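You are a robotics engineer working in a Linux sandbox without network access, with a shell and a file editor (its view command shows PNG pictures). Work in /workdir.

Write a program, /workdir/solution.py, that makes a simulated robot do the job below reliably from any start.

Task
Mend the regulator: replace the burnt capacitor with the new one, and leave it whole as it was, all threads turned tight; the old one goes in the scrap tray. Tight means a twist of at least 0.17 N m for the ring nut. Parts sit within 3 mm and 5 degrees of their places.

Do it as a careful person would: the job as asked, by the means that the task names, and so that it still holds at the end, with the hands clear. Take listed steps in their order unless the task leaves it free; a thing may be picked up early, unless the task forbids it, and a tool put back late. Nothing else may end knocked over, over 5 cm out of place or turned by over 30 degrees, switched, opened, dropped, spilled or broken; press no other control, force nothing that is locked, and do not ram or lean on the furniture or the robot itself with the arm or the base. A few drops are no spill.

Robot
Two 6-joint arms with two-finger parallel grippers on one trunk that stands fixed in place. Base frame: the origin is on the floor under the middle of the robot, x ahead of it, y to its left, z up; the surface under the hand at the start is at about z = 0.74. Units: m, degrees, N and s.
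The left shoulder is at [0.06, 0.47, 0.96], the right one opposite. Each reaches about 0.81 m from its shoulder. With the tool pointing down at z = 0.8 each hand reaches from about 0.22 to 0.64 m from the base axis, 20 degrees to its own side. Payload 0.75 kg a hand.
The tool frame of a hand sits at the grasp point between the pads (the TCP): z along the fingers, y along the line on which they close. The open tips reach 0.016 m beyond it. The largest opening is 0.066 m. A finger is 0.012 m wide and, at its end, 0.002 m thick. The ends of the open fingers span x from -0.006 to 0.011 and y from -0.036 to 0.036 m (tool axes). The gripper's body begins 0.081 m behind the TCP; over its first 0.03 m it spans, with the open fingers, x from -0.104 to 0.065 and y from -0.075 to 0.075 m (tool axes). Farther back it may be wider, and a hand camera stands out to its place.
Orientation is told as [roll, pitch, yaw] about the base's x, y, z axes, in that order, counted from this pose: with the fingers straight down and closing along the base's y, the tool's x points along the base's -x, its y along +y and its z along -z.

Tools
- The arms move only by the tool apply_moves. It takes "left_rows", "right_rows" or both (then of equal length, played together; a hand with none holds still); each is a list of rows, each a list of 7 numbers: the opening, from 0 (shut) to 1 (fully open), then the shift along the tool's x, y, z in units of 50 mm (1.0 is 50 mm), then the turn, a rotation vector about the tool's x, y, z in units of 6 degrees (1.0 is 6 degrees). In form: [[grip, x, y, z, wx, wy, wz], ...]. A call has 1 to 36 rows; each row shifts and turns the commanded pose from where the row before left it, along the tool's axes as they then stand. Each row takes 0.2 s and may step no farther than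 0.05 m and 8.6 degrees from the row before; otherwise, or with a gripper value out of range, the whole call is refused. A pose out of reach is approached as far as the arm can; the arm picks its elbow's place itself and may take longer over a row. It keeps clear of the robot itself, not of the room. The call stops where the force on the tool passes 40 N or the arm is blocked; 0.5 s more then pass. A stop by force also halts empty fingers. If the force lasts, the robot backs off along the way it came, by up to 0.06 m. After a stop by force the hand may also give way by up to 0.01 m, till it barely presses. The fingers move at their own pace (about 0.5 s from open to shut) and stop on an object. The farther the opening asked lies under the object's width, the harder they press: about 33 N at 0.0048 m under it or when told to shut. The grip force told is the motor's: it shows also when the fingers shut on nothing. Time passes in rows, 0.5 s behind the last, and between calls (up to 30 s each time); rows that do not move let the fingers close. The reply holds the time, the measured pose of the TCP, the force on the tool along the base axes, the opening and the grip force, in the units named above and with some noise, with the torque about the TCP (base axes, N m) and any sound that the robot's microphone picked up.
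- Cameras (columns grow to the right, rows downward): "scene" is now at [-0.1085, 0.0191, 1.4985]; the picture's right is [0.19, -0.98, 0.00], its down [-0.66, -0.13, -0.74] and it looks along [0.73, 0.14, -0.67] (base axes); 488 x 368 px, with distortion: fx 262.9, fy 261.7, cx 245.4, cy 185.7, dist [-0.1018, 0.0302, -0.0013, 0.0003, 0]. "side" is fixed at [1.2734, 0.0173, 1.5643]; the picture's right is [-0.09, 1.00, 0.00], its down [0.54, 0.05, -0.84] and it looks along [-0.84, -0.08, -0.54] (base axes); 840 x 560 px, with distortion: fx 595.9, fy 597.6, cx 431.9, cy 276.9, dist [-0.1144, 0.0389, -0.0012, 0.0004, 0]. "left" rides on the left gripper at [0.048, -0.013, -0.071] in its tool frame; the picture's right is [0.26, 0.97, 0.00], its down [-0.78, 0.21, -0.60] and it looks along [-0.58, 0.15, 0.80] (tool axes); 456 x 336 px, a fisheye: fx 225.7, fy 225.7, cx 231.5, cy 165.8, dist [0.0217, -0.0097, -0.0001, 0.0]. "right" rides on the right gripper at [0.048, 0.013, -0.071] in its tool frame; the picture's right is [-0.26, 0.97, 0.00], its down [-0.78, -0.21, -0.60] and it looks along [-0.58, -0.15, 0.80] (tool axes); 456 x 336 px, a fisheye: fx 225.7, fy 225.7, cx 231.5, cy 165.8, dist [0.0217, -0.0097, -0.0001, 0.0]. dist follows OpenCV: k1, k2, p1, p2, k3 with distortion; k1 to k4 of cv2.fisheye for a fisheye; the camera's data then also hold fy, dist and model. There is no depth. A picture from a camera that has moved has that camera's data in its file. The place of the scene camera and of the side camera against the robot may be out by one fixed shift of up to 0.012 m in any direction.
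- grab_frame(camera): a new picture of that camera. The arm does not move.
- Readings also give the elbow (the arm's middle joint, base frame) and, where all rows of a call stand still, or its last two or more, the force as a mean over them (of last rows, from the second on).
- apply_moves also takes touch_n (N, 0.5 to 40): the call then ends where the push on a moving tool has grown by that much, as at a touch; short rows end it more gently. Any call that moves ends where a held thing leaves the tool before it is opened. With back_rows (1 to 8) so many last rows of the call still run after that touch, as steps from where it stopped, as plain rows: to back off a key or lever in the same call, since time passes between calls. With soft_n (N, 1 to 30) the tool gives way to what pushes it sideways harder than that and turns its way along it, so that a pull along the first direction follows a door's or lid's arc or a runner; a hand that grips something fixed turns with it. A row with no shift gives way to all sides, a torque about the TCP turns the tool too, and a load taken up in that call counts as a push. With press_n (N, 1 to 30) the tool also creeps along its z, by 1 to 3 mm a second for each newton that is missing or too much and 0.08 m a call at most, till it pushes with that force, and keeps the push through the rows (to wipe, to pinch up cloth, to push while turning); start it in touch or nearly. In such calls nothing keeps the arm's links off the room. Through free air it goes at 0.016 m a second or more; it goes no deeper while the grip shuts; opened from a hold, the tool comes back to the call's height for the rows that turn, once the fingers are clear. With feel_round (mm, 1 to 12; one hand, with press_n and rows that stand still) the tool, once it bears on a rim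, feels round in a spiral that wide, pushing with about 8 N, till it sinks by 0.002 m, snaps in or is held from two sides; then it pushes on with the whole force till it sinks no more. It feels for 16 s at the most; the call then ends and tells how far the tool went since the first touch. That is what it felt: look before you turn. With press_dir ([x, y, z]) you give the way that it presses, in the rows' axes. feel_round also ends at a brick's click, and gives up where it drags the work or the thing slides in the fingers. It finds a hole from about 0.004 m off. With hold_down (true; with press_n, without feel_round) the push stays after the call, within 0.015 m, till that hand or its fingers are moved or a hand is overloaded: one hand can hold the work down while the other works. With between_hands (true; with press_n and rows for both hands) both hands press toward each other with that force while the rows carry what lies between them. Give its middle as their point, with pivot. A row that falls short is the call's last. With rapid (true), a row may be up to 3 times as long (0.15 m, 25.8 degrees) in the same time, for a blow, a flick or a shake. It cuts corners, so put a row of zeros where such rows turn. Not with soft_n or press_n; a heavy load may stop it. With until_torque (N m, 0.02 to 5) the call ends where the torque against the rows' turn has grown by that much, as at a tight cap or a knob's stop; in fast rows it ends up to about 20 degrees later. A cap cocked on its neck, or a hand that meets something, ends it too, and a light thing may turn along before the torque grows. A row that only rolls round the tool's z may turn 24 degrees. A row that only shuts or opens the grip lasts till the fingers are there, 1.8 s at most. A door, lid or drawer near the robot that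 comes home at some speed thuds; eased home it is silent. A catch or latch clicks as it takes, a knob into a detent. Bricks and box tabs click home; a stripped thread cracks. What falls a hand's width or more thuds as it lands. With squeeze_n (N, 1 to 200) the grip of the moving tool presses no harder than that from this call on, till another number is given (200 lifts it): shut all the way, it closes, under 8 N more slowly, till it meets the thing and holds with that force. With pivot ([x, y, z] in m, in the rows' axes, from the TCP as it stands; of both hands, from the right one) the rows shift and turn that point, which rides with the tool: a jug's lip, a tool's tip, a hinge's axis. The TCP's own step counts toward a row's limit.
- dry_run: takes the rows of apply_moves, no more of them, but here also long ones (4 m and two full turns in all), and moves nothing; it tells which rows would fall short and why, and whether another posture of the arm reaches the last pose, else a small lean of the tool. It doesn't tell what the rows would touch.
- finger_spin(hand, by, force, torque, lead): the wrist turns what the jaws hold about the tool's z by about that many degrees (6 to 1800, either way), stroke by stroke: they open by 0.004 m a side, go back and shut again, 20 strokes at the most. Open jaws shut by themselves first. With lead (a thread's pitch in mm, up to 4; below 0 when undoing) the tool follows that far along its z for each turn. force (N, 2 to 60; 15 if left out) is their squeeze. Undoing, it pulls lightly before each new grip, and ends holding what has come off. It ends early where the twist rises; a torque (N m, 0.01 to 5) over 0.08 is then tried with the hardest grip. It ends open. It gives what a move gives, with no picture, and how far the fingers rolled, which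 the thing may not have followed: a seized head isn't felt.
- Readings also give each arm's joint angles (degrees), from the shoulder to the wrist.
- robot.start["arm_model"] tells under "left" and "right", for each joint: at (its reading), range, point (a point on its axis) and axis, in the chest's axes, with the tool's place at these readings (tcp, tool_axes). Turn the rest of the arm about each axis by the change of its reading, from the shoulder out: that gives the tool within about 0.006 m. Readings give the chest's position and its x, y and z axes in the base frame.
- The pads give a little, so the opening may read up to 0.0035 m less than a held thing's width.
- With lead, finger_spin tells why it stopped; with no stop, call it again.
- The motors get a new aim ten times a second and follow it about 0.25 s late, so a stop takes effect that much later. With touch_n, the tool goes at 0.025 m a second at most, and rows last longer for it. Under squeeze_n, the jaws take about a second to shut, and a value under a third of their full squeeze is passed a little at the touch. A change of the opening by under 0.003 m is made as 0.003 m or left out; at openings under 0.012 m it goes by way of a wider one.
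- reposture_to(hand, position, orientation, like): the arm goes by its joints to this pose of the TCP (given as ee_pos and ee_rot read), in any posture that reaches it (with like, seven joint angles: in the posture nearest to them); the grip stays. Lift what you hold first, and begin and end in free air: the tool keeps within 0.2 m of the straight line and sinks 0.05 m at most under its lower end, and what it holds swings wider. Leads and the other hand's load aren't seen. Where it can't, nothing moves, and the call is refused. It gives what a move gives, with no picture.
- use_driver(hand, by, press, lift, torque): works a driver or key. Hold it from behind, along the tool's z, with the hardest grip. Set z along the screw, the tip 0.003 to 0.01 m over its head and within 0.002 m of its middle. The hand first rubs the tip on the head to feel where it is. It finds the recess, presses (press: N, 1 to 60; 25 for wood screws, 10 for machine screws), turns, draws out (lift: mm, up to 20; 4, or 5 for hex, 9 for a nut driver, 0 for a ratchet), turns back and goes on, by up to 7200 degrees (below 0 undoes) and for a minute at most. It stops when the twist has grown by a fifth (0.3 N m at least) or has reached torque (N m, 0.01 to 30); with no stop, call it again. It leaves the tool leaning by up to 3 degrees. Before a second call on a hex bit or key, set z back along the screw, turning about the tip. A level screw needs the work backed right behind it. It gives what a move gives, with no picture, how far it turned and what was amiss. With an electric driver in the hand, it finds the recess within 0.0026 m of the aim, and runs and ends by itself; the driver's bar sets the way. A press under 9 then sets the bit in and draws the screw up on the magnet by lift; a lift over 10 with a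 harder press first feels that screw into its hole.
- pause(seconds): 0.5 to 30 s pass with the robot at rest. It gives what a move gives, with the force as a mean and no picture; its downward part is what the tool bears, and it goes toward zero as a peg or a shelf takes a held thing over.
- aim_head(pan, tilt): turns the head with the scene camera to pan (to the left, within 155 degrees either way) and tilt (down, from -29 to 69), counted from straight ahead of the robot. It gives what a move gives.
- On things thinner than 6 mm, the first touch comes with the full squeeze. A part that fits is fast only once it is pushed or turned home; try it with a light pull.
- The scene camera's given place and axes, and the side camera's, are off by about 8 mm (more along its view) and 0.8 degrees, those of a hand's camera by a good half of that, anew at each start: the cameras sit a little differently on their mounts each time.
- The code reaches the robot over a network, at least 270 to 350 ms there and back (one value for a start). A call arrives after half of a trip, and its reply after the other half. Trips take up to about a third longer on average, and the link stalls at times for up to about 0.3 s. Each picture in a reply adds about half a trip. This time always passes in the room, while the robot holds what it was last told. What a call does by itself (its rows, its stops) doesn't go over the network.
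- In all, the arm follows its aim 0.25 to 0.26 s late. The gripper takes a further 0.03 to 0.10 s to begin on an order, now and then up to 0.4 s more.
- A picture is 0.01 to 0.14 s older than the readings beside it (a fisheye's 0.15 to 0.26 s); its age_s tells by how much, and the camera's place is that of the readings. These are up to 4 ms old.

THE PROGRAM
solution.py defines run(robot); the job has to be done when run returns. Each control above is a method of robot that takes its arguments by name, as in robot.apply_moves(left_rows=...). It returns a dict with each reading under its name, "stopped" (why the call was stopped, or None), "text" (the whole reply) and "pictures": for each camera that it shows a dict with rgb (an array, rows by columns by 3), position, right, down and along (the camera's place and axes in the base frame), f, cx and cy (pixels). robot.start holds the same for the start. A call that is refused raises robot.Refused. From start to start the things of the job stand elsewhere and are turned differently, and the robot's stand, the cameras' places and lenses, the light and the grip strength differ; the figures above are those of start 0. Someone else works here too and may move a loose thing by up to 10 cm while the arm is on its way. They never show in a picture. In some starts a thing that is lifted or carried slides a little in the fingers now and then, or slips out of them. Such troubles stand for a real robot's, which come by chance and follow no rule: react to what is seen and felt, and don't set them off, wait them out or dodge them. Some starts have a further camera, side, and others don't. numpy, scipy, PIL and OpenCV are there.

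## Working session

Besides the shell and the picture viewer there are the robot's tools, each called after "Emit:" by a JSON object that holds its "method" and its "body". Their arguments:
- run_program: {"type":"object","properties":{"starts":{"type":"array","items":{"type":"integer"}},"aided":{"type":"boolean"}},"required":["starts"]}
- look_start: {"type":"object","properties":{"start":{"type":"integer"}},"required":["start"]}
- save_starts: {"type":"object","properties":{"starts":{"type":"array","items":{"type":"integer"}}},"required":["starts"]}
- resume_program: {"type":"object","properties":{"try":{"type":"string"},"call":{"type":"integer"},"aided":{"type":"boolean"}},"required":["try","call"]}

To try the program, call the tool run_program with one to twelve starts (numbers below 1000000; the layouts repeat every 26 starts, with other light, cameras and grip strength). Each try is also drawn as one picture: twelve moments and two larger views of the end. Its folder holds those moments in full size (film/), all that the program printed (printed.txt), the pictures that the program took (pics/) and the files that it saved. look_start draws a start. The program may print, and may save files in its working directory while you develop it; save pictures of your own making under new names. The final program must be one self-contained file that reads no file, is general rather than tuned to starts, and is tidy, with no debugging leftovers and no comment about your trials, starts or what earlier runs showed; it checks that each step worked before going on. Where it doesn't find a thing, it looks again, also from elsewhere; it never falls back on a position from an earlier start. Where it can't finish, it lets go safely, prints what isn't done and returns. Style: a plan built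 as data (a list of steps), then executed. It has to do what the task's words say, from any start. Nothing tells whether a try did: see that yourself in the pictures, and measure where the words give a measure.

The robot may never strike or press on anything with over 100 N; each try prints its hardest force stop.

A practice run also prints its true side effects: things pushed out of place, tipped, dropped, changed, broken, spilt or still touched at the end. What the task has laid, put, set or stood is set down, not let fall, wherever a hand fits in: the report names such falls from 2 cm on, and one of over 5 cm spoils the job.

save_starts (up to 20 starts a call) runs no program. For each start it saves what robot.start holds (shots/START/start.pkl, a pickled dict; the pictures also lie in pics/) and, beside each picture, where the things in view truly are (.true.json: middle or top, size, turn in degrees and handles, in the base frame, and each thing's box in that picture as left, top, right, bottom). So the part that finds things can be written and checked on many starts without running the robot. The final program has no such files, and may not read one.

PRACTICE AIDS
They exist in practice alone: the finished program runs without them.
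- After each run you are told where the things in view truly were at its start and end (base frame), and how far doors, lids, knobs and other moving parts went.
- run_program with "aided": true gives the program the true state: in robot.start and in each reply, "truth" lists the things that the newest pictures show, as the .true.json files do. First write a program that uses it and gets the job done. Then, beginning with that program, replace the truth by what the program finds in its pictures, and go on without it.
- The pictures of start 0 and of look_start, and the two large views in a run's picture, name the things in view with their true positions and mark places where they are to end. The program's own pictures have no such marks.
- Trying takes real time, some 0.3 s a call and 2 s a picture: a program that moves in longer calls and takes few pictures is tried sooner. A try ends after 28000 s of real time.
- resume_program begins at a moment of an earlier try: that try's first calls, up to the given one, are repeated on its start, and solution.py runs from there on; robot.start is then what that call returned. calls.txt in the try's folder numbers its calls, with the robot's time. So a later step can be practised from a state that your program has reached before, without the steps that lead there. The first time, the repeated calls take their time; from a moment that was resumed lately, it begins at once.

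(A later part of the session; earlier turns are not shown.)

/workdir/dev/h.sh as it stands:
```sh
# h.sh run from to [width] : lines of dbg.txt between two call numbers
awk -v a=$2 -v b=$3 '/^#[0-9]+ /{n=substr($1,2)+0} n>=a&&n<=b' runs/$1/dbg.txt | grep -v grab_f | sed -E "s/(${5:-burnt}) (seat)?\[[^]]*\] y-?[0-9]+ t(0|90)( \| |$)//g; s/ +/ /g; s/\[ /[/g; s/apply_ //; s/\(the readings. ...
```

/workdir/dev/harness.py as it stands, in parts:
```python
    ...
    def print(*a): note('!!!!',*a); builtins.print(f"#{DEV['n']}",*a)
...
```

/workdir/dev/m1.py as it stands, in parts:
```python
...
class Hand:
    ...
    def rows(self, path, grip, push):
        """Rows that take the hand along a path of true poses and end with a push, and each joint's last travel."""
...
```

```bash
cd /workdir; for s in 27 29 33 34; do echo "== $s"; cat runs/034_start$s/printed.txt | cut -c1-100; done; n=$(grep -m1 -o '^#[0-9]*' runs/034_start29/printed.txt | tr -d '#'); sh dev/h.sh 034_start29 $((n-22)) $((n+22)) 190 'burnt|new c|nut|knob'
```

```text
== 27
#287 refit cover: the cover does not go home
#495 The regulator is mended.
== 29
#294 refit cover: the cover does not go home
#306 refit cover: the cover does not go home
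#323 refit cover: the cover does not go home
#564 The regulator is mended.
== 33
#251 refit new capacitor: the new capacitor does not go home
#485 The regulator is mended.
== 34
#266 refit new capacitor: the new capacitor does not go home
#281 refit new capacitor: the new capacitor does not go home
#294 refit new capacitor: the new capacitor does not go home
#583 The regulator is mended.
#272 t=550.8 R4 [306.4 -295.2 794.6][0.5 0.3 -89.4] F[2.1 0.6 3.1] T[2 8 0] w65.9 g0 
#273 t=552.5 R4 [303.6 -296.6 792.2][-0.1 0.2 -88.9] F[1.4 1.6 3.9] T[-13 5 5] w65.9 g0 
#274 t=554.6 R6 [303.7 -296.8 770.2][-0.2 -0.1 -88.9] F[2. 1.7 5.5] T[-18 28 -5] w65.9 g0 
#275 t=556.3 R1 [303.6 -296.9 769.9][-0.1 -0.2 -89. ] F[0.9 -0.2 11.2] T[-1 69 -1] w56.9 g33 
#276 t=558.6 R7 [306.6 -294.2 793.3][0.7 0.5 -89.1] F[-0.2 -0.8 -8.8] T[16 -30 6] w56.9 g33 
#277 t=563.6 L20 [315.7 82.2 806.9][0.9 54. 88.6] F[-5.9 6. 5.5] T[13 -8 -2] w65.9 g0 
 T: cover [309 -293 763] y-89 t1 | regul [311 -28 740] y-92 t0
 look left regulator True {'board': 0.7, 'regul': 0.52, 'knob': 0.75} eps [0. 0.1 -0.3 -0. -0. -0. ] rel [-0.3 0.3 -0.4 -0.2 0. -0.1] err [0.8 0.1 -0.1]
#279 t=568.6 R16 [308.5 -34.7 815.6][-0.3 -1.5 -91.9] F[-4.1 -7.9 4. ] T[-30 9 2] w56.9 g33 
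#280 t=570.3 R4 [312.2 -26.8 825.2][-0.2 -0.4 -91.9] F[-0.4 0.9 -8.4] T[22 -20 0] w56.9 g33 
#281 t=572.0 R4 [311.7 -28.4 824.4][-0.1 -0.2 -91.8] F[9.2 17.4 -4.2] T[-29 7 2] w56.9 g33 
 T: cover seat[0 -1 38] y0 t0 | regul [311 -28 740] y-92 t0
 look left regulator True {'board': 0.68, 'regul': 0.46} eps [-0.1 0.1 -0.1 -0. -0. 0. ] rel [-0.1 -0.5 0.1 0. 0. 0.2] err [1. -0.1 -0.2]
#283 t=574.5 R4 [313.4 -28. 814.2][0. -0. -92.] F[0.3 2.3 4.9] T[-23 22 -6] w56.9 g33 
#284 t=576.2 R4 [313. -28.9 812.2][0.1 0.1 -92. ] F[2.1 2.1 2.7] T[-23 22 -5] w56.9 g33 
 T: cover seat[0 0 25] y0 t1 | regul [311 -28 740] y-92 t0
 look left regulator True {'board': 0.68, 'regul': 0.45} eps [-0. 0. -0.1 -0. -0. 0. ] rel [0.1 0.1 -0.1 -0. 0. -0.2] err [1.2 -0.1 -0.1]
#286 t=579.1 R6 [310.9 -31.7 800.4][-0.6 -0.8 -91.9] F[-6. -12.3 1.4] T[28 -10 2] w56.9 g33 
#287 t=581.2 R6 [311.8 -30. 802.3][-0.4 -0.4 -91.9] F[0. 0. -6.9] T[24 -22 6] w56.9 g33 
#288 t=583.1 R5 [312.5 -29.8 803.1][-0.3 -0.4 -91.9] F[-0.1 0. -7.7] T[30 -6 -4] w56.9 g33 
#289 t=584.8 R4 [312.6 -30.4 804.6][0.1 -0. -91.9] F[5.8 11.6 -6.6] T[29 -6 1] w56.9 g34 
#290 t=586.4 R4 [312.9 -29.5 805.5][-0.1 -0.3 -91.8] F[-7.4 -14.9 1.8] T[27 -10 2] w56.9 g33 
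#291 t=589.1 R9 [310.2 -31.6 790.9][-0.2 -0.8 -91.8] F[2.7 4.3 3.2] T[-29 12 5] w56.9 g33 
#292 t=592.0 R10 [311.7 -27.9 786.1][-0.1 -0.1 -92.1] F[1.6 4.9 16.1] T[-54 21 -2] w56.9 g33 
#293 t=594.5 R8 [312.8 -25.7 786. ][0.1 0.5 -91.8] F[-7.7 -14.8 6.6] T[24 10 3] w56.9 g33 
 T: cover seat[0 0 0] y0 t0 | regul [311 -25 740] y-92 t0
 look left regulator True {'board': 0.87, 'regul': 0.32, 'cover': 0.42} eps [-0.1 -0.7 0.1 -0. 0.1 -0. ] rel [2.2 0.9 0.3 -0.1 -0. -0.4] err [1.1 -1.6 0.3]
!!!! refit cover: the cover does not go home
== checkpoint 294 trouble
#295 t=597.6 R7 [313.9 -24.6 816.5][0.3 0.8 -91.6] F[-0.5 1.4 -8.2] T[25 -16 1] w56.9 g33 
#296 t=599.3 L4 [316. 80.8 808.2][0.2 54.9 88.6] F[8.5 -5.6 -9. ] T[20 -4 2] w65.9 g0 
 T: cover seat[-2 1 31] y1 t1 | regul [311 -25 740] y-92 t0
 look left regulator True {'board': 0.78, 'regul': 0.52} eps [-0.2 -0.4 0.2 -0.1 0. -0. ] rel [0.8 -0.5 0.1 0. -0. 0.1] err [1.4 -0.6 0.2]
#298 t=601.9 R4 [312.7 -28.5 825. ][-0.4 1.1 -91.6] F[8.6 16.1 -5.9] T[15 1 -3] w56.9 g33 
 T: cover seat[3 0 38] y0 t1 | regul [311 -25 740] y-92 t0
 look left regulator True {'board': 0.82, 'regul': 0.49} eps [-0. -0.2 -0.1 0. -0. 0. ] rel [0.3 -0. -0.4 0. 0.1 0.2] err [1.3 -0.1 0.1]
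#300 t=604.5 R4 [312.2 -29.6 811.9][-0.3 1.3 -91.7] F[1.6 2.4 4.3] T[-23 16 -8] w56.9 g33 
 T: cover seat[4 -1 25] y0 t1 | regul [311 -25 740] y-92 t0
 look left regulator True {'board': 0.82, 'regul': 0.48} eps [0.1 0.1 -0. 0. -0. 0. ] rel [-0.5 0.1 0.1 0. 0. 0. ] err [1.3 -0.2 0. ]
#302 t=607.3 R5 [314.1 -28.4 806. ][-0.3 0.8 -91.8] F[-7.8 -12.1 2.3] T[-24 6 6] w56.9 g33 
#303 t=610.0 R9 [313.5 -27.2 795. ][-0.6 1.1 -91.9] F[1.3 2.6 3.7] T[-33 8 2] w56.9 g33 
#304 t=612.9 R10 [314.1 -27.7 785.8][-0.2 1.5 -91.7] F[-1.1 -2.6 10.3] T[48 -16 0] w56.9 g33 
#305 t=615.4 R8 [314.2 -27.6 785.8][-0. 1.5 -91.7] F[-2.3 -3.1 13.5] T[-2 42 0] w56.9 g33 
 T: cover seat[1 0 0] y-1 t0 | regul [312 -26 740] y-91 t0
 look left regulator True {'board': 0.74, 'tray': 0.37, 'regul': 0.5, 'cover': 0.43} eps [0.3 0.7 -0.4 0.2 0.1 0.1] rel [-1. -0.4 -0.6 -0.2 0.2 0.1] err [1.1 0.5 -0.9]
!!!! refit cover: the cover does not go home
== checkpoint 306 trouble
#307 t=618.5 R7 [317.4 -25.8 823.9][0.6 2.6 -92.1] F[0.3 0.4 -7.9] T[31 -5 -3] w56.9 g33 
#308 t=620.2 L4 [315.1 81.1 810.4][-0.2 54.9 87.9] F[-6.6 5.2 5.3] T[23 -6 16] w65.9 g0 
 T: cover seat[-2 2 37] y-1 t1 | regul [314 -26 740] y-91 t0
 look left regulator True {'board': 0.75, 'regul': 0.48} eps [-0.3 0.1 0.3 -0. -0. -0. ] rel [0.4 -2.7 0.7 0.1 -0.2 0.1] err [0.6 0.2 -1.2]
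#310 t=622.8 R4 [314.5 -27.3 827.9][-0.2 2. -92. ] F[-1.2 -1.3 -7.5] T[24 -25 3] w56.9 g33 
 T: cover seat[0 -2 42] y-1 t1 | regul [314 -26 740] y-91 t0
 look left regulator True {'board': 0.75, 'tray': 0.47, 'regul': 0.49} eps [0.2 0.4 -0.2 0.1 0.1 0.1] rel [0.4 0. -0.5 -0.2 0.2 -0.1] err [1.7 1.1 -0.8]
#312 t=625.3 R4 [317.9 -27.4 812.9][-0.3 2.4 -91.6] F[1. 2.5 4.7] T[-35 3 2] w56.9 g33 
 T: cover seat[0 2 26] y0 t1 | regul [314 -26 740] y-91 t0
 look left regulator True {'board': 0.74, 'tray': 0.33, 'regul': 0.49} eps [0.3 0.3 0. 0.1 0.1 0.1] rel [0.3 0.5 0.2 0. -0. -0.3] err [1.9 1.4 -0.5]
#314 t=628.1 R5 [317.7 -27.3 808.3][-0.3 2.3 -91.6] F[1. 2.7 4.5] T[-30 10 5] w56.9 g33 
#315 t=629.8 R4 [317. -28.3 805.4][-0.5 2.1 -91.6] F[-3.9 -4.9 2.7] T[-19 1 4] w56.9 g33 
#316 t=631.5 R4 [315.8 -26.4 806.3][-0.5 2. -91.3] F[-3.2 -5.5 -3.6] T[30 -7 -4] w56.9 g33 
```

```bash
cd /workdir; python - <<'EOF'
import glob,re,collections
out=collections.defaultdict(list)
for d in sorted(glob.glob('runs/03[0-4]_*')):
    try: L=open(d+'/dbg.txt').read().split('\n')
    except: continue
    step=''
    for i,l in enumerate(L):
        if l.startswith('====='): step=l[6:]; got=False
        if step.startswith('remove') and not got and l.strip().startswith('grip '):
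            got=True
            m=[re.match(r"\s+look (\w+) ([\w ]+?) (True|False) (\{.*?\})",x) for x in L[i:i+4]]
            m=[x for x in m if x]
            if m: out[step].append(eval(m[0][4]).get('regul',0))
for k,v in out.items(): print(k,sorted(v))
EOF
```

```text
remove ('knob',) [0.55, 0.61, 0.62, 0.62, 0.63, 0.64, 0.65, 0.65, 0.66, 0.68, 0.69, 0.69, 0.69, 0.69, 0.7, 0.71, 0.72, 0.73, 0.75, 0.75, 0.77, 0.77, 0.77, 0.78, 0.78, 0.79, 0.79, 0.79, 0.8, 0.8, 0.8, 0.8, 0.82, 0.82, 0.83, 0.84, 0.86, 0.86, 0.87, 0.87]
remove ('nut',) [0.53, 0.56, 0.57, 0.59, 0.59, 0.6, 0.6, 0.61, 0.61, 0.61, 0.61, 0.62, 0.62, 0.63, 0.63, 0.64, 0.64, 0.66, 0.66, 0.66, 0.66, 0.67, 0.68, 0.68, 0.69, 0.69, 0.69, 0.7, 0.7, 0.7, 0.7, 0.7, 0.71, 0.71, 0.72, 0.72, 0.73, 0.73, 0.73, 0.74]
remove ('cover',) [0, 0, 0, 0, 0, 0, 0, 0, 0, 0, 0, 0, 0, 0, 0, 0, 0, 0, 0, 0, 0, 0, 0, 0, 0, 0, 0, 0, 0, 0, 0, 0, 0, 0, 0, 0, 0, 0, 0, 0]
remove ('burnt capacitor',) [0, 0.52, 0.54, 0.54, 0.55, 0.56, 0.56, 0.56, 0.56, 0.56, 0.57, 0.57, 0.57, 0.57, 0.59, 0.59, 0.59, 0.59, 0.59, 0.6, 0.6, 0.6, 0.6, 0.61, 0.61, 0.61, 0.61, 0.62, 0.62, 0.62, 0.62, 0.62, 0.62, 0.63, 0.64, 0.65, 0.65, 0.66, 0.66, 0.67]
```

```bash
cd /workdir; sh dev/h.sh 034_start27 268 289 170 'burnt|new c|nut|knob'; echo; sh dev/h.sh 034_start33 233 266 170 'burnt|cover|nut|knob'
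```

```text
#268 t=502.0 R5 [295.2 -302.2 792. ][-0.6 -0.2 -89.6] F[1.5 2.1 5.9] T[-18 19 7] w65.9 g0 
 T: cover [300 -296 740] y-90 t0 | new c seat[0 -1 -1] y0 t1 | regul [315 -33 740] y-92 t0
 look right cover True {'board': 0.77, 'cover': 0.89} eps [-0.4 -0.4 0.8 -0.1 0. -0. ] rel [0.5 0.2 -0.1 0.1 0. 0. ] err [-1.9 -2.9 0.3]
#270 t=504.3 R4 [298.2 -300.5 792.1][-0.1 -0.1 -89.8] F[-6.5 -4.9 3. ] T[-13 19 3] w65.9 g0 
#271 t=506.3 R6 [297. -300.6 770.5][-0.2 -0.1 -89.6] F[1.7 2.1 5.1] T[-17 18 12] w65.9 g0 
#272 t=507.9 R4 [298.4 -299.3 771. ][0.1 -0.2 -89.8] F[-4. -2.2 1.1] T[-15 15 9] w65.9 g0 
#273 t=509.7 R1 [298.8 -298.8 771. ][0.2 -0.1 -89.4] F[-0.2 0.3 -0.3] T[-16 20 11] w57.0 g33 
#274 t=511.9 R7 [299.4 -298.2 790.9][0.5 0. -89.6] F[-1.6 -0.7 -9.4] T[12 -22 4] w57.0 g33 
#275 t=516.8 L20 [319.7 74.6 805.4][0.3 54.4 88.2] F[-5.3 5.9 6.1] T[28 -11 1] w65.9 g0 
 T: cover [303 -294 760] y-90 t1 | new c seat[0 -1 -1] y0 t1 | regul [315 -33 740] y-92 t0
 look left regulator True {'board': 0.77, 'regul': 0.54, 'knob': 0.84} eps [0.7 -0.1 0.4 0.1 -0.1 0.1] rel [0.3 0.3 1.1 0.1 -0.2 0.3] err [-1.4 -1.6 -0.1]
#277 t=521.9 R17 [310.3 -39.2 822.5][-0.3 -1. -91.5] F[-1.8 -3.7 2.9] T[-27 4 7] w57.0 g33 
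#278 t=523.5 R4 [314.1 -32.6 827.3][0.3 0.1 -91.9] F[-7. -13. 1.1] T[8 11 -1] w57.0 g33 
 T: cover seat[-4 0 43] y0 t0 | new c seat[0 -1 -1] y0 t1 | regul [315 -33 740] y-92 t0
 look left regulator True {'board': 0.57, 'regul': 0.49, 'cover': 0.33} eps [0.7 -0.3 -0.1 0.1 -0.1 0. ] rel [0. -0. -0.5 0.1 -0. 0. ] err [-1.3 -1.9 -0.1]
#280 t=526.0 R4 [313.6 -37.8 811.9][0.7 0.9 -92.1] F[5.4 7.4 -0.2] T[-22 17 1] w57.0 g33 
 T: cover seat[1 0 27] y0 t1 | new c seat[0 -1 -1] y0 t1 | regul [315 -33 740] y-92 t0
 look left regulator True {'board': 0.54, 'regul': 0.55, 'cover': 0.34} eps [0.4 -0.1 0.2 0. -0.1 -0. ] rel [-0.2 0.2 0.3 -0. -0.1 -0.2] err [-1.7 -1.9 -0. ]
#282 t=528.9 R6 [312.2 -38.4 807.5][1.1 1.1 -92.1] F[5.6 9.3 -0.5] T[-15 23 -5] w57.0 g33 
#283 t=530.8 R5 [308.9 -38.7 805.2][1.2 1.2 -91.7] F[8.8 14.2 -5.6] T[-3 7 -4] w57.0 g33 
#284 t=533.4 R9 [306.8 -39.4 792.4][1.1 0.9 -91.8] F[1.9 2.5 3.4] T[-20 18 1] w57.0 g33 
#285 t=536.2 R10 [308.1 -36.6 784. ][1.1 1.4 -92. ] F[2.4 4.2 9.1] T[-52 23 5] w57.0 g33 
#286 t=538.4 R7 [308.1 -37.1 783.7][1. 1.3 -91.8] F[-1.2 -3.1 11.8] T[26 35 1] w57.0 g33 
 T: cover seat[-1 0 0] y0 t1 | new c seat[-1 -1 -1] y0 t1 | regul [310 -34 740] y-92 t0
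 look left regulator False {'board': 0.64} eps [0.1 0. 0. -0. -0. 0.1] rel [-0.1 -0.2 -0.2 -0. -0. 0.1] err [3.3 -0.9 -0. ]
!!!! refit cover: the cover does not go home
== checkpoint 287 trouble
#288 t=541.4 R7 [310.3 -35.8 817.7][1.2 1.6 -91.9] F[0.4 1.6 -8. ] T[19 -21 5] w57.0 g33 
#289 t=543.6 L7 [321.7 72.1 839.7][-0.3 55.2 88. ] F[9.4 -5.6 -8.9] T[-25 15 -8] w65.9 g0 

 T: new c [427 25 766] y-90 t0 | regul [316 -23 740] y-91 t0
 search new capacitor [427.6 20.9 764. ][0. 0. -90.] 0.43 2.1s
 look right new capacitor True {'board': 0.49, 'tray': 0.86, 'regul': 0.51, 'nut': 0.76, 'knob': 0.83, 'new c': 0.42} eps [-0.2 -0.8 -0.3 -0. -0.4 0.1] rel [-0.4 -0.3 -0.
#234 t=459.5 R5 [426.5 6.5 818.5][-0.1 34.5 -89.8] F[-9.1 -9.9 3.4] T[-17 19 23] w65.7 g0 
 T: new c [427 25 766] y-90 t0 | regul [316 -23 740] y-91 t0
 look right new capacitor True {'board': 0.54, 'tray': 0.7, 'regul': 0.47, 'knob': 0.85, 'new c': 0.6} eps [0.1 -0.1 -0.9 -0. -0.1 0.3] rel [0.1 0.3 -0.8 -0.3 0. 0.9] err
#236 t=462.2 R5 [428.3 8.4 796. ][-1. 34.8 -91.2] F[-0.8 -1.7 4.6] T[-17 22 26] w53.8 g0 
#237 t=464.0 R4 [428. 8.1 797.5][0.2 35.2 -90.8] F[13.1 13.2 -7. ] T[-13 23 29] w53.8 g0 
#238 t=465.8 R1 [427.9 7.9 797.8][0.4 34.9 -90.7] F[3.4 4. -0.9] T[13 -15 -17] w34.9 g33 
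#239 t=468.1 R7 [429.3 10.8 825.2][0.9 35.7 -90.4] F[5. 5.1 -7.5] T[8 -10 -11] w34.9 g33 
#240 t=471.1 R10 [316.1 -18.3 828.5][0.4 34.9 -91.1] F[1.6 1.4 4.8] T[-11 30 27] w34.9 g32 
 T: new c seat[0 0 51] y1 t0 | regul [316 -23 740] y-91 t0
 grip new capacitor 0.53 moved [0.9 -0. 1.7 -0. 0.1 0. ] seat [-6.4 -0. 35.4]
 look right regulator True {'board': 0.53, 'tray': 0.91, 'regul': 0.67, 'knob': 0.69} eps [0.1 0.6 -0.5 0.1 -0. 0. ] rel [-0.3 0.6 0.2 -0.1 0.2 -0.4] err [0.4 -3.2 0.2]
#242 t=474.0 R4 [317.7 -20.2 798.2][0.6 34.6 -90.5] F[1.2 2. 4. ] T[-7 24 29] w34.9 g33 
 T: new c seat[2 1 20] y1 t1 | regul [316 -23 740] y-91 t0
 grip new capacitor 0.55 moved [0.6 -0. -0. 0. -0. -0. ] seat [-5.8 -0. 35.4]
 look right regulator True {'board': 0.63, 'regul': 0.66, 'knob': 0.54} eps [-0.3 0.3 -0.4 0.2 0. 0. ] rel [-0.6 -0.3 0.1 -0. 0. -0.1] err [0.3 -4.1 0.3]
#244 t=477.5 R7 [315.4 -21.3 788.3][0. 34.8 -91.4] F[0.9 0.2 3.5] T[1 24 24] w34.9 g34 
#245 t=479.2 R4 [316.2 -20.8 787.4][0.5 34.6 -90.9] F[-5.9 -7.2 3.5] T[3 1 -10] w34.9 g33 
#246 t=480.9 R4 [315.7 -18.6 788.3][0.6 34.9 -90.7] F[0. -0.2 -1.6] T[-4 22 25] w34.9 g33 
#247 t=482.6 R4 [315.3 -19.4 790.4][0.9 35.1 -90.1] F[6.6 9.9 -7.8] T[-7 -33 -15] w34.9 g33 
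#248 t=484.3 R4 [315. -20.8 788.7][0.1 34.5 -90.9] F[-6.4 -7.3 3.2] T[1 -25 -17] w34.9 g33 
#249 t=487.2 R10 [316.9 -18.5 782.9][0.1 35.3 -91.5] F[-2.5 -2.6 8.7] T[21 19 0] w34.9 g33 
#250 t=489.9 R9 [317. -18.6 782.8][0.2 35.1 -91.8] F[-1.7 -0.5 16.1] T[46 35 -3] w34.9 g33 
#251 t=493.0 R11 [316.7 -19.6 782.7][0.3 35.5 -91.5] F[4.8 6.6 20.4] T[36 43 18] w34.9 g33 
!!!! refit new capacitor: the new capacitor does not go home
== checkpoint 251 trouble
#252 t=495.3 R7 [314.6 -21.8 813.4][1.8 34.9 -88.5] F[2.2 3.4 -7.3] T[-1 -17 -5] w34.9 g33 
#253 t=497.0 R4 [315.4 -21.6 830. ][0.6 34.8 -90.7] F[1.2 2.1 -7.8] T[12 -28 -25] w34.9 g33 
 T: new c seat[-10 1 52] y0 t0 | regul [315 -36 740] y-90 t0
 grip new capacitor 0.4 moved [-0. -0. -0.1 0. 0. -0. ] seat [-5.8 -0.1 35.3]
 search regulator [315.6 -39.3 740. ][0. 0. -89.9] 0.6 19.5s
 look right regulator True {'board': 0.56, 'tray': 0.91, 'regul': 0.6, 'knob': 0.66} eps [0.2 0.4 -0.5 0.2 -0. -0. ] rel [-12.4 1.5 -0.1 0.1 -0. -0.9] err [0.6 -3.3 0.1]
#255 t=519.9 R5 [313.9 -34.2 797.9][0.2 35. -90. ] F[1.5 1. 3.6] T[-3 25 26] w34.9 g33 
 T: new c seat[3 -2 20] y1 t0 | regul [315 -36 740] y-90 t0
 grip new capacitor 0.51 moved [0. -0. -0.2 0. -0. -0. ] seat [-5.8 -0.1 35.2]
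 look right regulator True {'board': 0.65, 'regul': 0.66, 'knob': 0.68} eps [0. 0.5 -0.3 0.2 -0. 0. ] rel [-0.7 -0.2 0.2 -0. 0.1 -0.1] err [0.4 -3.5 0.3]
#257 t=523.3 R7 [315.5 -34.3 786.3][-0.2 34.3 -90.2] F[-5.7 -6.4 5.9] T[-1 28 29] w34.9 g33 
#258 t=525.0 R4 [317.9 -34.2 788.8][1.2 35.1 -89.7] F[7.1 8.5 -7.5] T[-1 24 24] w34.9 g33 
#259 t=526.8 R4 [315.7 -34.1 789.1][0.5 34.8 -89.8] F[-2.9 -2.7 -2. ] T[0 -24 -30] w34.9 g33 
#260 t=529.7 R10 [314.2 -32.1 781.7][0.4 34.9 -90. ] F[-1. -1.9 7.7] T[21 30 12] w34.9 g33 
#261 t=532.4 R9 [314.7 -33.4 779.2][0.5 35. -90.1] F[-1.3 0.2 11.7] T[26 -12 -19] w34.9 g33 
#262 t=535.3 R10 [314.6 -34.2 776.6][0.2 35. -90.2] F[5.3 3.7 20.5] T[17 23 31] w34.9 g33 ['heard: snap']
#263 t=537.0 R4 [313.9 -34.8 777. ][0.2 34.8 -90. ] F[-0.4 1.4 -1.3] T[9 11 -11] w34.9 g33 
#264 t=538.3 R1 [314.3 -35.6 776.4][0.7 34.3 -89.2] F[0.1 0.3 -1.5] T[3 6 -9] w48.7 g0 
#265 t=540.8 R8 [314.8 -35.2 823.3][0.7 34.9 -89.1] F[6.3 6.1 -5.8] T[-6 11 15] w48.7 g0 
 T: new c seat[0 -1 -1] y0 t0 | regul [314 -40 740] y-89 t0
 look right regulator True {'board': 0.62, 'tray': 0.94, 'regul': 0.62, 'nut': 0.57, 'knob': 0.66} eps [0.3 0.4 -0.1 0.1 0. -0. ] rel [-3.2 1.5 0.1 -0. -0.1 -0.5] err [0.
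 inspect new capacitor 0.66 [0.1 -0.7 1.5 0.1 0. -0.5]
== checkpoint 266 refitnew 
===== refit ('cover',)
```

```bash
cd /workdir; sh dev/h.sh 034_start34 241 296 170 'burnt|cover|nut|knob'
```

```text
#241 t=464.9 L6 [317.8 34.3 787.1][-0.3 47.8 89.7] F[7.3 -7.3 -9.9] T[-29 19 -16] w0.0 g26 
#242 t=469.0 L14 [529. 70.1 848.1][0.9 41.7 92.5] F[-12.8 6.6 1.7] T[-9 -4 8] w66.0 g0 
 T: new c [527 25 766] y-90 t0 | regul [311 -27 740] y-91 t0
 search new capacitor [532.2 28.9 764. ][0. 0. -88.8] 0.58 1.8s
 look left new capacitor True {'board': 0.63, 'tray': 0.76, 'regul': 0.53, 'knob': 0.85, 'new c': 0.5} eps [-0.1 0.7 0.8 -0.1 -0. 0.1] rel [0.5 -0.5 1. -0.1 -0.1 0.4] err
#244 t=474.1 L7 [529.8 43.1 818.5][0.3 41.7 91.5] F[-13.2 9.2 3.7] T[10 23 -26] w66.0 g0 
 T: new c [527 25 766] y-90 t0 | regul [311 -27 740] y-91 t0
 search new capacitor [532.6 27.1 764. ][0. 0. -89.8] 0.47 3.0s
 look left new capacitor True {'board': 0.69, 'tray': 0.77, 'regul': 0.53, 'nut': 0.82, 'knob': 0.87, 'new c': 0.48} eps [0.2 0.7 0.7 -0. -0.1 0.1] rel [-0.4 0.5 0.2 0.1 
#246 t=480.0 L6 [532.3 44.6 800.6][-0.1 42.2 91.7] F[1.1 -0.9 3.9] T[15 19 -29] w54.0 g0 
#247 t=481.6 L4 [533.5 44.5 799.4][-0.8 42.4 91.4] F[2.9 -1.2 3.7] T[12 18 -27] w54.0 g0 
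#248 t=483.2 L4 [534.6 44.5 798.8][-0.5 42.1 91.7] F[-13.6 7.9 3.8] T[-8 -17 25] w54.0 g0 
#249 t=484.9 L4 [531.3 44.9 793.4][0.7 41.8 92.1] F[-10.2 6.7 4. ] T[-8 -16 25] w54.0 g0 
#250 t=486.6 L4 [530.5 45.7 792.8][0.8 41.6 92.1] F[11.4 -7.1 -7.2] T[-1 14 -8] w54.0 g0 
#251 t=488.2 L4 [531. 45.3 795.5][0.3 42.1 92.2] F[11.2 -5.6 -6.4] T[5 9 -12] w54.0 g0 
#252 t=490.0 L1 [531.2 44.9 796.3][0.1 42.1 92.1] F[13.6 -7.2 0.2] T[2 23 -24] w34.8 g33 
#253 t=492.2 L7 [533.4 43.1 826.2][-1.2 42.6 91.3] F[6.6 -4.3 -6.7] T[-8 -16 19] w34.8 g33 
#254 t=495.7 L13 [315.8 11.5 829. ][-0.2 42.2 89.5] F[0.9 -1.6 3.4] T[0 23 -31] w34.8 g33 
 T: new c seat[2 -1 53] y0 t1 | regul [311 -27 740] y-91 t0
 grip new capacitor 0.56 moved [0.2 -0. 1.6 -0. 0.1 0. ] seat [-9.6 -0. 33.6]
 look left regulator True {'board': 0.74, 'tray': 0.68, 'regul': 0.58, 'knob': 0.84} eps [-0.5 0.2 -0.6 0.1 -0.1 -0.1] rel [0.4 -0.6 -1.1 0. 0.1 -0.4] err [5.2 2.4 0.7]
#256 t=498.6 L5 [318.4 13. 796.6][-0.3 42. 89.9] F[1.5 -0.6 3.8] T[-5 23 -28] w34.8 g33 
 T: new c seat[0 3 22] y1 t1 | regul [311 -27 740] y-91 t0
 grip new capacitor 0.43 moved [-0.2 -0.1 0.5 -0. 0.1 -0. ] seat [-9.9 -0.1 34.1]
 look left regulator True {'board': 0.68, 'regul': 0.48, 'knob': 0.82} eps [-0.1 -0.3 -0.6 -0. -0.1 0. ] rel [0.4 0.2 -0.2 0. -0.1 0.3] err [5.3 2.1 0.5]
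#258 t=501.6 L6 [316.1 13.5 788.2][0. 41.9 89.9] F[-2.4 2.2 5.1] T[18 -24 19] w34.8 g33 
#259 t=503.3 L4 [315.9 13.3 787.8][0.5 41.8 90.4] F[-5.5 6.8 4.8] T[11 -22 6] w34.8 g33 
#260 t=504.9 L4 [317.1 11.7 788.8][-0. 41.8 89.5] F[-6.1 6.9 4.2] T[5 -23 29] w34.8 g33 
#261 t=506.5 L4 [316.9 11.8 787.8][0. 42.3 90. ] F[1. -1.7 2.7] T[13 -21 10] w34.8 g33 
#262 t=509.4 L10 [316. 12.3 780.1][-0.2 42.1 89.4] F[-2.6 2.5 7.7] T[1 -24 11] w34.8 g33 
#263 t=512.0 L9 [316.8 10.9 779.9][-0.3 42.3 89.6] F[2. -0.9 13. ] T[-31 -11 -19] w34.8 g33 
#264 t=514.8 L10 [316.5 11.5 779.4][-0.6 41.9 89. ] F[-1.4 0.2 20.2] T[-50 -9 -30] w34.8 g33 
#265 t=517.9 L11 [316.3 14.7 776.9][0.3 41.7 90.3] F[-2.3 0.8 25.8] T[-33 -41 17] w34.8 g33 
#266 t=521.9 L16 [316.5 20.9 769.6][0.2 40.5 90.2] F[-2.9 3.8 31.6] T[-47 -32 -6] w34.8 g33 
!!!! refit new capacitor: the new capacitor does not go home
== checkpoint 266 trouble
#267 t=524.4 L8 [315.5 22.9 799.4][-0.4 40. 90.1] F[6.3 -8.4 -8.8] T[4 -16 23] w34.8 g33 
#268 t=526.2 L5 [315.6 11. 828.3][0.2 42. 89.6] F[4.8 -4.3 -7. ] T[2 15 -20] w34.8 g33 
 T: new c seat[9 0 59] y-1 t34 | regul [310 -22 740] y-89 t0
 grip new capacitor 0.36 moved [0. 0. 0.2 0. 0. -0. ] seat [-9.8 -0.1 34.2]
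 look left regulator True {'board': 0.74, 'tray': 0.7, 'regul': 0.55, 'knob': 0.86} eps [-0.3 -0.9 -1.1 0. -0.2 -0.2] rel [4.8 1.1 -0.8 0.2 0.1 -1.2] err [5.5 1.4 -0.5]
#270 t=528.9 L4 [315.4 13.7 801. ][-0.1 42.1 90.8] F[1.7 -1.1 3.5] T[-11 20 -26] w34.8 g33 
 T: new c seat[6 1 32] y1 t34 | regul [310 -22 740] y-89 t0
 grip new capacitor 0.31 moved [-0. -0. 0.1 0. -0. -0. ] seat [-9.9 -0.1 34.3]
 look left regulator True {'board': 0.72, 'regul': 0.5, 'knob': 0.85} eps [0. -0.4 -0.7 -0. -0.1 -0. ] rel [0.5 0.9 0.5 -0.1 -0.1 -0. ] err [5.1 2.1 -0.4]
#272 t=532.4 L8 [314.2 16.6 787. ][0.5 41.8 91.1] F[-2. 2.3 3.1] T[-15 23 -16] w34.8 g33 
#273 t=534.0 L4 [314.2 17.8 785.9][0.4 41.6 91.4] F[8.3 -8.6 -8.1] T[-14 24 -20] w34.8 g32 
#274 t=535.6 L4 [314.9 17. 787. ][0.1 41.8 91.1] F[0.2 -1.2 -7.8] T[11 -19 22] w34.8 g33 
#275 t=537.2 L4 [314.8 15.7 789.4][0.1 42.3 90.6] F[2.5 -4.5 -6.7] T[15 -14 5] w34.8 g33 
#276 t=538.9 L4 [314.7 15.9 789.4][0.3 42.2 90.9] F[2.7 -1.6 -2.8] T[-11 15 -34] w34.8 g33 
#277 t=541.7 L10 [313.9 18.5 778.4][0.5 41.4 91.3] F[-3.1 3.6 3.2] T[2 -6 10] w34.8 g33 
#278 t=544.3 L9 [312. 20.9 769.6][0.7 41.1 91.1] F[-0.8 2.6 8.3] T[-24 -4 1] w34.8 g33 
#279 t=547.6 L12 [314.7 18.2 769.1][-0. 41.7 91. ] F[-2.7 2. 17.4] T[-31 -26 8] w34.8 g33 
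#280 t=550.8 L12 [314.9 17.8 768.9][-0.1 42.1 91.1] F[2.3 -1. 27.5] T[-15 -29 -19] w34.8 g33 
#281 t=554.4 L14 [315.1 17.6 769. ][0. 41.3 90.7] F[-1.1 0.4 33.7] T[-29 -56 12] w34.8 g33 
!!!! refit new capacitor: the new capacitor does not go home
== checkpoint 281 trouble
#282 t=556.9 L8 [315.9 20.9 798.6][-1.2 40.2 90.2] F[6.2 -8.2 -8.8] T[9 -23 26] w34.8 g33 
#283 t=558.5 L4 [313.5 19.1 827.5][0.1 42. 90.7] F[6.3 -8.9 -9.6] T[-1 -19 29] w34.8 g33 
 T: new c seat[0 1 58] y-1 t34 | regul [309 -22 740] y-88 t0
 grip new capacitor 0.36 moved [-0. 0. 0.1 0. 0. -0. ] seat [-9.9 -0.1 34.4]
 look left regulator True {'board': 0.71, 'regul': 0.51, 'knob': 0.85} eps [-0.1 0.2 -0.5 0.1 -0. -0.1] rel [-0.8 1. -0.1 -0.1 0.1 -1. ] err [5.7 2.1 -0.3]
#285 t=561.2 L4 [312.4 22.3 796.6][0.8 41.8 92.6] F[1. 0.6 3.4] T[-10 20 -25] w34.8 g33 
 T: new c seat[-2 0 27] y1 t34 | regul [309 -22 740] y-88 t0
 grip new capacitor 0.33 moved [0. -0.1 0. 0. -0. -0. ] seat [-9.9 -0.1 34.4]
 look left regulator True {'board': 0.63, 'regul': 0.49} eps [0.1 -0.1 -0.4 0.1 -0.1 0. ] rel [0.4 0.2 0. 0.1 0. 0.1] err [5.7 2.2 -0.4]
#287 t=564.3 L6 [313.2 20. 787. ][0.3 41.5 92.2] F[-3.4 7. 5.3] T[-12 19 -29] w34.8 g33 
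#288 t=565.9 L4 [313.7 17.9 789. ][0.2 42.1 92. ] F[-4.9 5.1 4.1] T[16 -28 16] w34.8 g32 
#289 t=567.6 L4 [313.2 18.6 788.2][0.3 41.9 91.9] F[-2.1 0.3 2.2] T[9 -21 25] w34.8 g33 
#290 t=570.4 L10 [311.7 20.9 775.9][0.5 41.6 91.9] F[0.2 -0.8 4. ] T[7 -8 -4] w34.8 g32 
#291 t=573.0 L9 [312.9 22.2 769.4][0.1 41.2 91.7] F[0.1 0.6 8.7] T[-3 -21 0] w34.8 g33 
#292 t=576.1 L11 [314.3 20.7 769. ][-0.1 41.8 91.8] F[0. 0. 18.1] T[-18 -29 2] w34.8 g33 
#293 t=579.3 L12 [314.5 20.1 769. ][-0.1 41.6 91.8] F[-1.9 4.4 28.6] T[-39 -31 -10] w34.8 g33 
#294 t=582.4 L11 [313.6 21.2 769. ][-0.1 41.6 91.8] F[-2.1 -1.6 30.5] T[-30 -72 48] w34.8 g33 
!!!! refit new capacitor: the new capacitor does not go home
== checkpoint 294 trouble
#295 t=584.9 L8 [311.7 25.2 794.9][-0.6 40.2 91.9] F[6.4 -8.1 -8. ] T[-14 19 -10] w34.8 g33 
#296 t=592.4 L33 [414. 161.1 788.7][0.1 -47.5 0.1] F[-4.4 6.5 5.4] T[19 -18 25] w34.8 g32 
```

```bash
cd /workdir; python - <<'EOF'
import glob,re,numpy as np
for part in ('new capacitor','knob'):
  print(part)
  for d in sorted(glob.glob('runs/03[0-4]_*')):
    try: L=open(d+'/dbg.txt').read().split('\n')
    except: continue
    step=''; rows=[]
    for i,l in enumerate(L):
        if l.startswith('====='): step=l[6:]
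        if step.startswith('refit') and part in step:
            m=re.match(r"#(\d+) apply_ t=\S+ ([LR])(\d+) \[(.*?)\]\[(.*?)\] F\[(.*?)\]",l)
            if m: rows.append((m[2],int(m[3]),np.array(m[4].split(),float),np.array(m[6].split(),float)))
            if 'snap' in l or 'does not go' in l:
                k=len(rows)-1
                while k>0 and rows[k][1]>=7 and rows[k][3][2]>2.5: k-=1
                print(d[5:],rows[-1][0],'OK  ' if 'snap' in l else 'FAIL',' '.join(f"{r[2][2]:.1f}({r[3][2]:.0f})" for r in rows[k+1:]))
EOF
```

```text
new capacitor
030_start0 L OK   781.5(11) 780.9(11) 776.7(15)
030_start10 R OK   782.4(9) 782.0(10) 777.9(20)
030_start11 R OK   782.3(8) 780.3(12) 778.2(14)
030_start3 R OK   782.3(8) 780.1(14) 778.2(15)
030_start4 R OK   781.5(8) 779.8(12) 777.2(18)
030_start6 L OK   784.0(10) 781.7(13) 779.8(17)
030_start7 R OK   782.2(9) 780.4(11) 778.2(21)
030_start8 L OK   780.5(8) 779.0(10) 775.8(17)
031_start12 L OK   781.6(6) 779.5(11) 777.2(18)
031_start13 R OK   782.2(6) 779.0(14) 776.9(16)
031_start14 L FAIL 777.8(6) 777.7(14) 777.6(15) 777.5(29) 777.3(35)
031_start14 L OK   778.4(9) 777.5(11) 773.8(13)
031_start15 L FAIL 776.8(5) 776.7(13) 776.6(19) 776.5(26) 776.3(33)
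031_start15 L FAIL 776.7(6) 777.0(9) 776.7(19) 776.3(27) 776.1(29)
031_start15 L FAIL 777.8(5) 777.7(11) 777.4(19) 776.7(22) 776.6(33)
031_start15 L FAIL 777.1(6) 777.0(9) 776.8(21) 777.0(23) 776.4(26)
031_start15 L FAIL 776.8(4) 776.4(15) 776.7(15) 776.4(28) 776.3(32)
031_start15 L FAIL 776.8(4) 776.5(12) 776.4(17) 776.3(27) 776.4(33)
031_start16 R OK   781.1(8) 779.4(13) 777.0(23)
031_start17 R FAIL 782.6(13) 782.8(14) 782.0(24) 781.5(30) 778.0(35)
031_start17 R FAIL 783.3(8) 783.6(12) 783.3(16) 772.5(18) 771.2(30)
031_start17 R FAIL 781.4(4) 775.8(6) 775.4(16) 775.5(21) 774.0(27)
031_start17 R FAIL 778.1(4) 774.7(5) 774.3(12) 773.6(20) 772.4(26)
031_start17 R FAIL 780.8(3) 773.3(6) 772.1(12) 772.1(18) 771.8(24)
031_start17 R FAIL 777.6(4) 771.9(6) 771.9(12) 771.2(16) 770.3(22)
031_start17 R FAIL 780.3(4) 772.6(4) 770.1(12) 769.2(17) 769.0(23)
031_start18 R OK   781.3(9) 779.8(9) 776.8(17)
031_start19 R OK   782.4(6) 779.9(12) 777.7(17)
031_start20 R FAIL 787.9(5) 780.6(10) 780.4(10) 776.8(19) 776.7(24) 776.5(36)
031_start20 R FAIL 778.8(10) 778.5(15) 777.5(19) 776.1(29) 775.6(32)
031_start20 R FAIL 777.5(4) 777.0(13) 776.2(21) 774.9(24) 774.6(31)
031_start20 R FAIL 776.5(8) 775.6(16) 775.0(20) 774.9(22) 772.9(38)
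031_start21 R OK   783.6(11) 782.9(13) 780.5(22)
031_start5 L FAIL 776.6(4) 776.6(14) 776.4(17) 775.8(27) 775.5(28)
031_start5 L FAIL 775.9(6) 775.5(11) 775.6(18) 775.0(26) 775.2(36)
031_start5 L FAIL 781.0(8) 781.0(16) 779.9(19) 775.4(23) 775.2(31)
031_start5 L FAIL 780.0(7) 779.9(14) 779.8(22) 776.6(22) 774.4(28)
031_start5 L FAIL 780.2(7) 780.1(13) 780.1(20) 779.9(23) 778.8(33)
031_start5 L FAIL 776.7(11) 775.4(13) 773.7(20) 773.4(25) 773.3(34)
031_start9 R OK   782.1(7) 779.6(14) 777.7(15)
032_start15 R OK   780.9(8) 780.6(13) 776.5(17)
032_start17 R OK   
032_start20 R OK   781.0(9) 779.8(12) 777.0(19)
032_start22 R OK   781.4(10) 780.4(11) 777.4(17)
032_start23 R OK   782.7(8) 780.6(12) 777.8(15)
032_start24 R OK   781.9(9) 780.3(11) 777.6(16)
032_start25 R OK   780.1(8) 779.0(13) 775.5(17)
034_start26 L OK   782.6(11) 780.4(12) 777.7(19)
034_start27 R OK   785.8(5) 781.1(13)
034_start28 L OK   782.0(10) 780.7(11) 778.0(15)
034_start29 R OK   780.1(8) 777.9(12) 776.0(20)
034_start30 R OK   784.0(7) 781.4(13) 778.9(12)
034_start31 L OK   782.7(14) 780.4(11) 776.5(16)
034_start32 L OK   782.2(10) 780.6(10) 777.8(18)
034_start33 R FAIL 782.9(9) 782.8(16) 782.7(20)
034_start33 R OK   781.7(8) 779.2(12) 776.6(20)
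034_start34 L FAIL 780.1(8) 779.9(13) 779.4(20) 776.9(26) 769.6(32)
034_start34 L FAIL 778.4(3) 769.6(8) 769.1(17) 768.9(28) 769.0(34)
034_start34 L FAIL 775.9(4) 769.4(9) 769.0(18) 769.0(29) 769.0(30)
034_start34 L OK   780.6(7) 778.8(11) 776.0(16)
034_start35 R OK   784.0(10) 782.6(11) 779.8(18)
034_start36 R OK   780.7(8) 778.5(13) 776.4(18)
034_start5 L OK   783.1(8) 783.1(10) 777.0(14)
knob
030_start0 R OK   810.8(4) 810.0(14) 809.3(15)
030_start10 R OK   818.1(12) 812.1(9) 811.0(21)
030_start11 R OK   811.5(6) 811.6(12) 811.3(16) 810.3(23)
030_start3 R OK   817.1(10) 811.3(10) 810.2(21)
030_start4 R OK   812.2(4) 810.2(17)
030_start6 R OK   809.1(20)
030_start7 R OK   812.4(4) 810.3(17) 810.6(12) 809.7(25)
030_start8 R OK   811.2(6) 809.9(18)
031_start12 R OK   811.9(7) 811.3(15) 810.6(15)
031_start13 R OK   812.1(5) 811.4(13) 810.3(17)
031_start14 R OK   818.7(14) 811.4(8) 810.2(21)
031_start16 R OK   809.8(20)
031_start18 R OK   812.2(6) 811.4(16) 810.6(16)
031_start19 R OK   812.4(6) 811.1(14)
031_start21 R OK   812.5(5) 812.1(18) 811.5(13)
031_start9 R OK   811.0(4) 810.6(13) 809.5(15)
032_start15 R OK   811.8(5) 811.5(14) 810.7(19)
032_start17 R OK   813.1(3) 810.5(15)
032_start20 R OK   814.8(3) 810.5(15) 810.5(15) 809.7(20)
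032_start22 R OK   811.3(7) 811.3(10) 810.2(17)
032_start23 R OK   819.2(10) 812.4(10) 811.2(22)
032_start24 R OK   811.7(8) 811.4(18) 811.4(15) 810.3(21)
032_start25 R OK   811.7(16) 810.7(23)
034_start26 R OK   810.8(6) 810.4(13) 809.4(17)
034_start27 R OK   824.2(4) 811.8(4) 811.3(15) 811.2(16) 810.2(25)
034_start28 R OK   810.7(7) 810.2(16) 810.0(14) 809.2(24)
034_start29 R OK   812.1(4) 812.0(18) 812.0(15) 811.0(25)
034_start30 R OK   812.5(7) 812.6(13) 812.2(17) 811.3(26)
034_start31 R OK   810.6(7) 810.7(14) 810.6(16) 809.5(28)
034_start32 R OK   811.7(4) 810.5(12) 810.3(18) 809.3(21)
034_start33 R OK   811.8(4) 810.9(15) 810.0(15)
034_start34 R OK   811.1(8) 810.9(15) 810.8(16) 810.0(23)
034_start35 R OK   809.0(23)
034_start36 R OK   812.1(4) 810.9(17) 811.2(16) 810.1(24)
034_start5 R OK   810.0(21)
```

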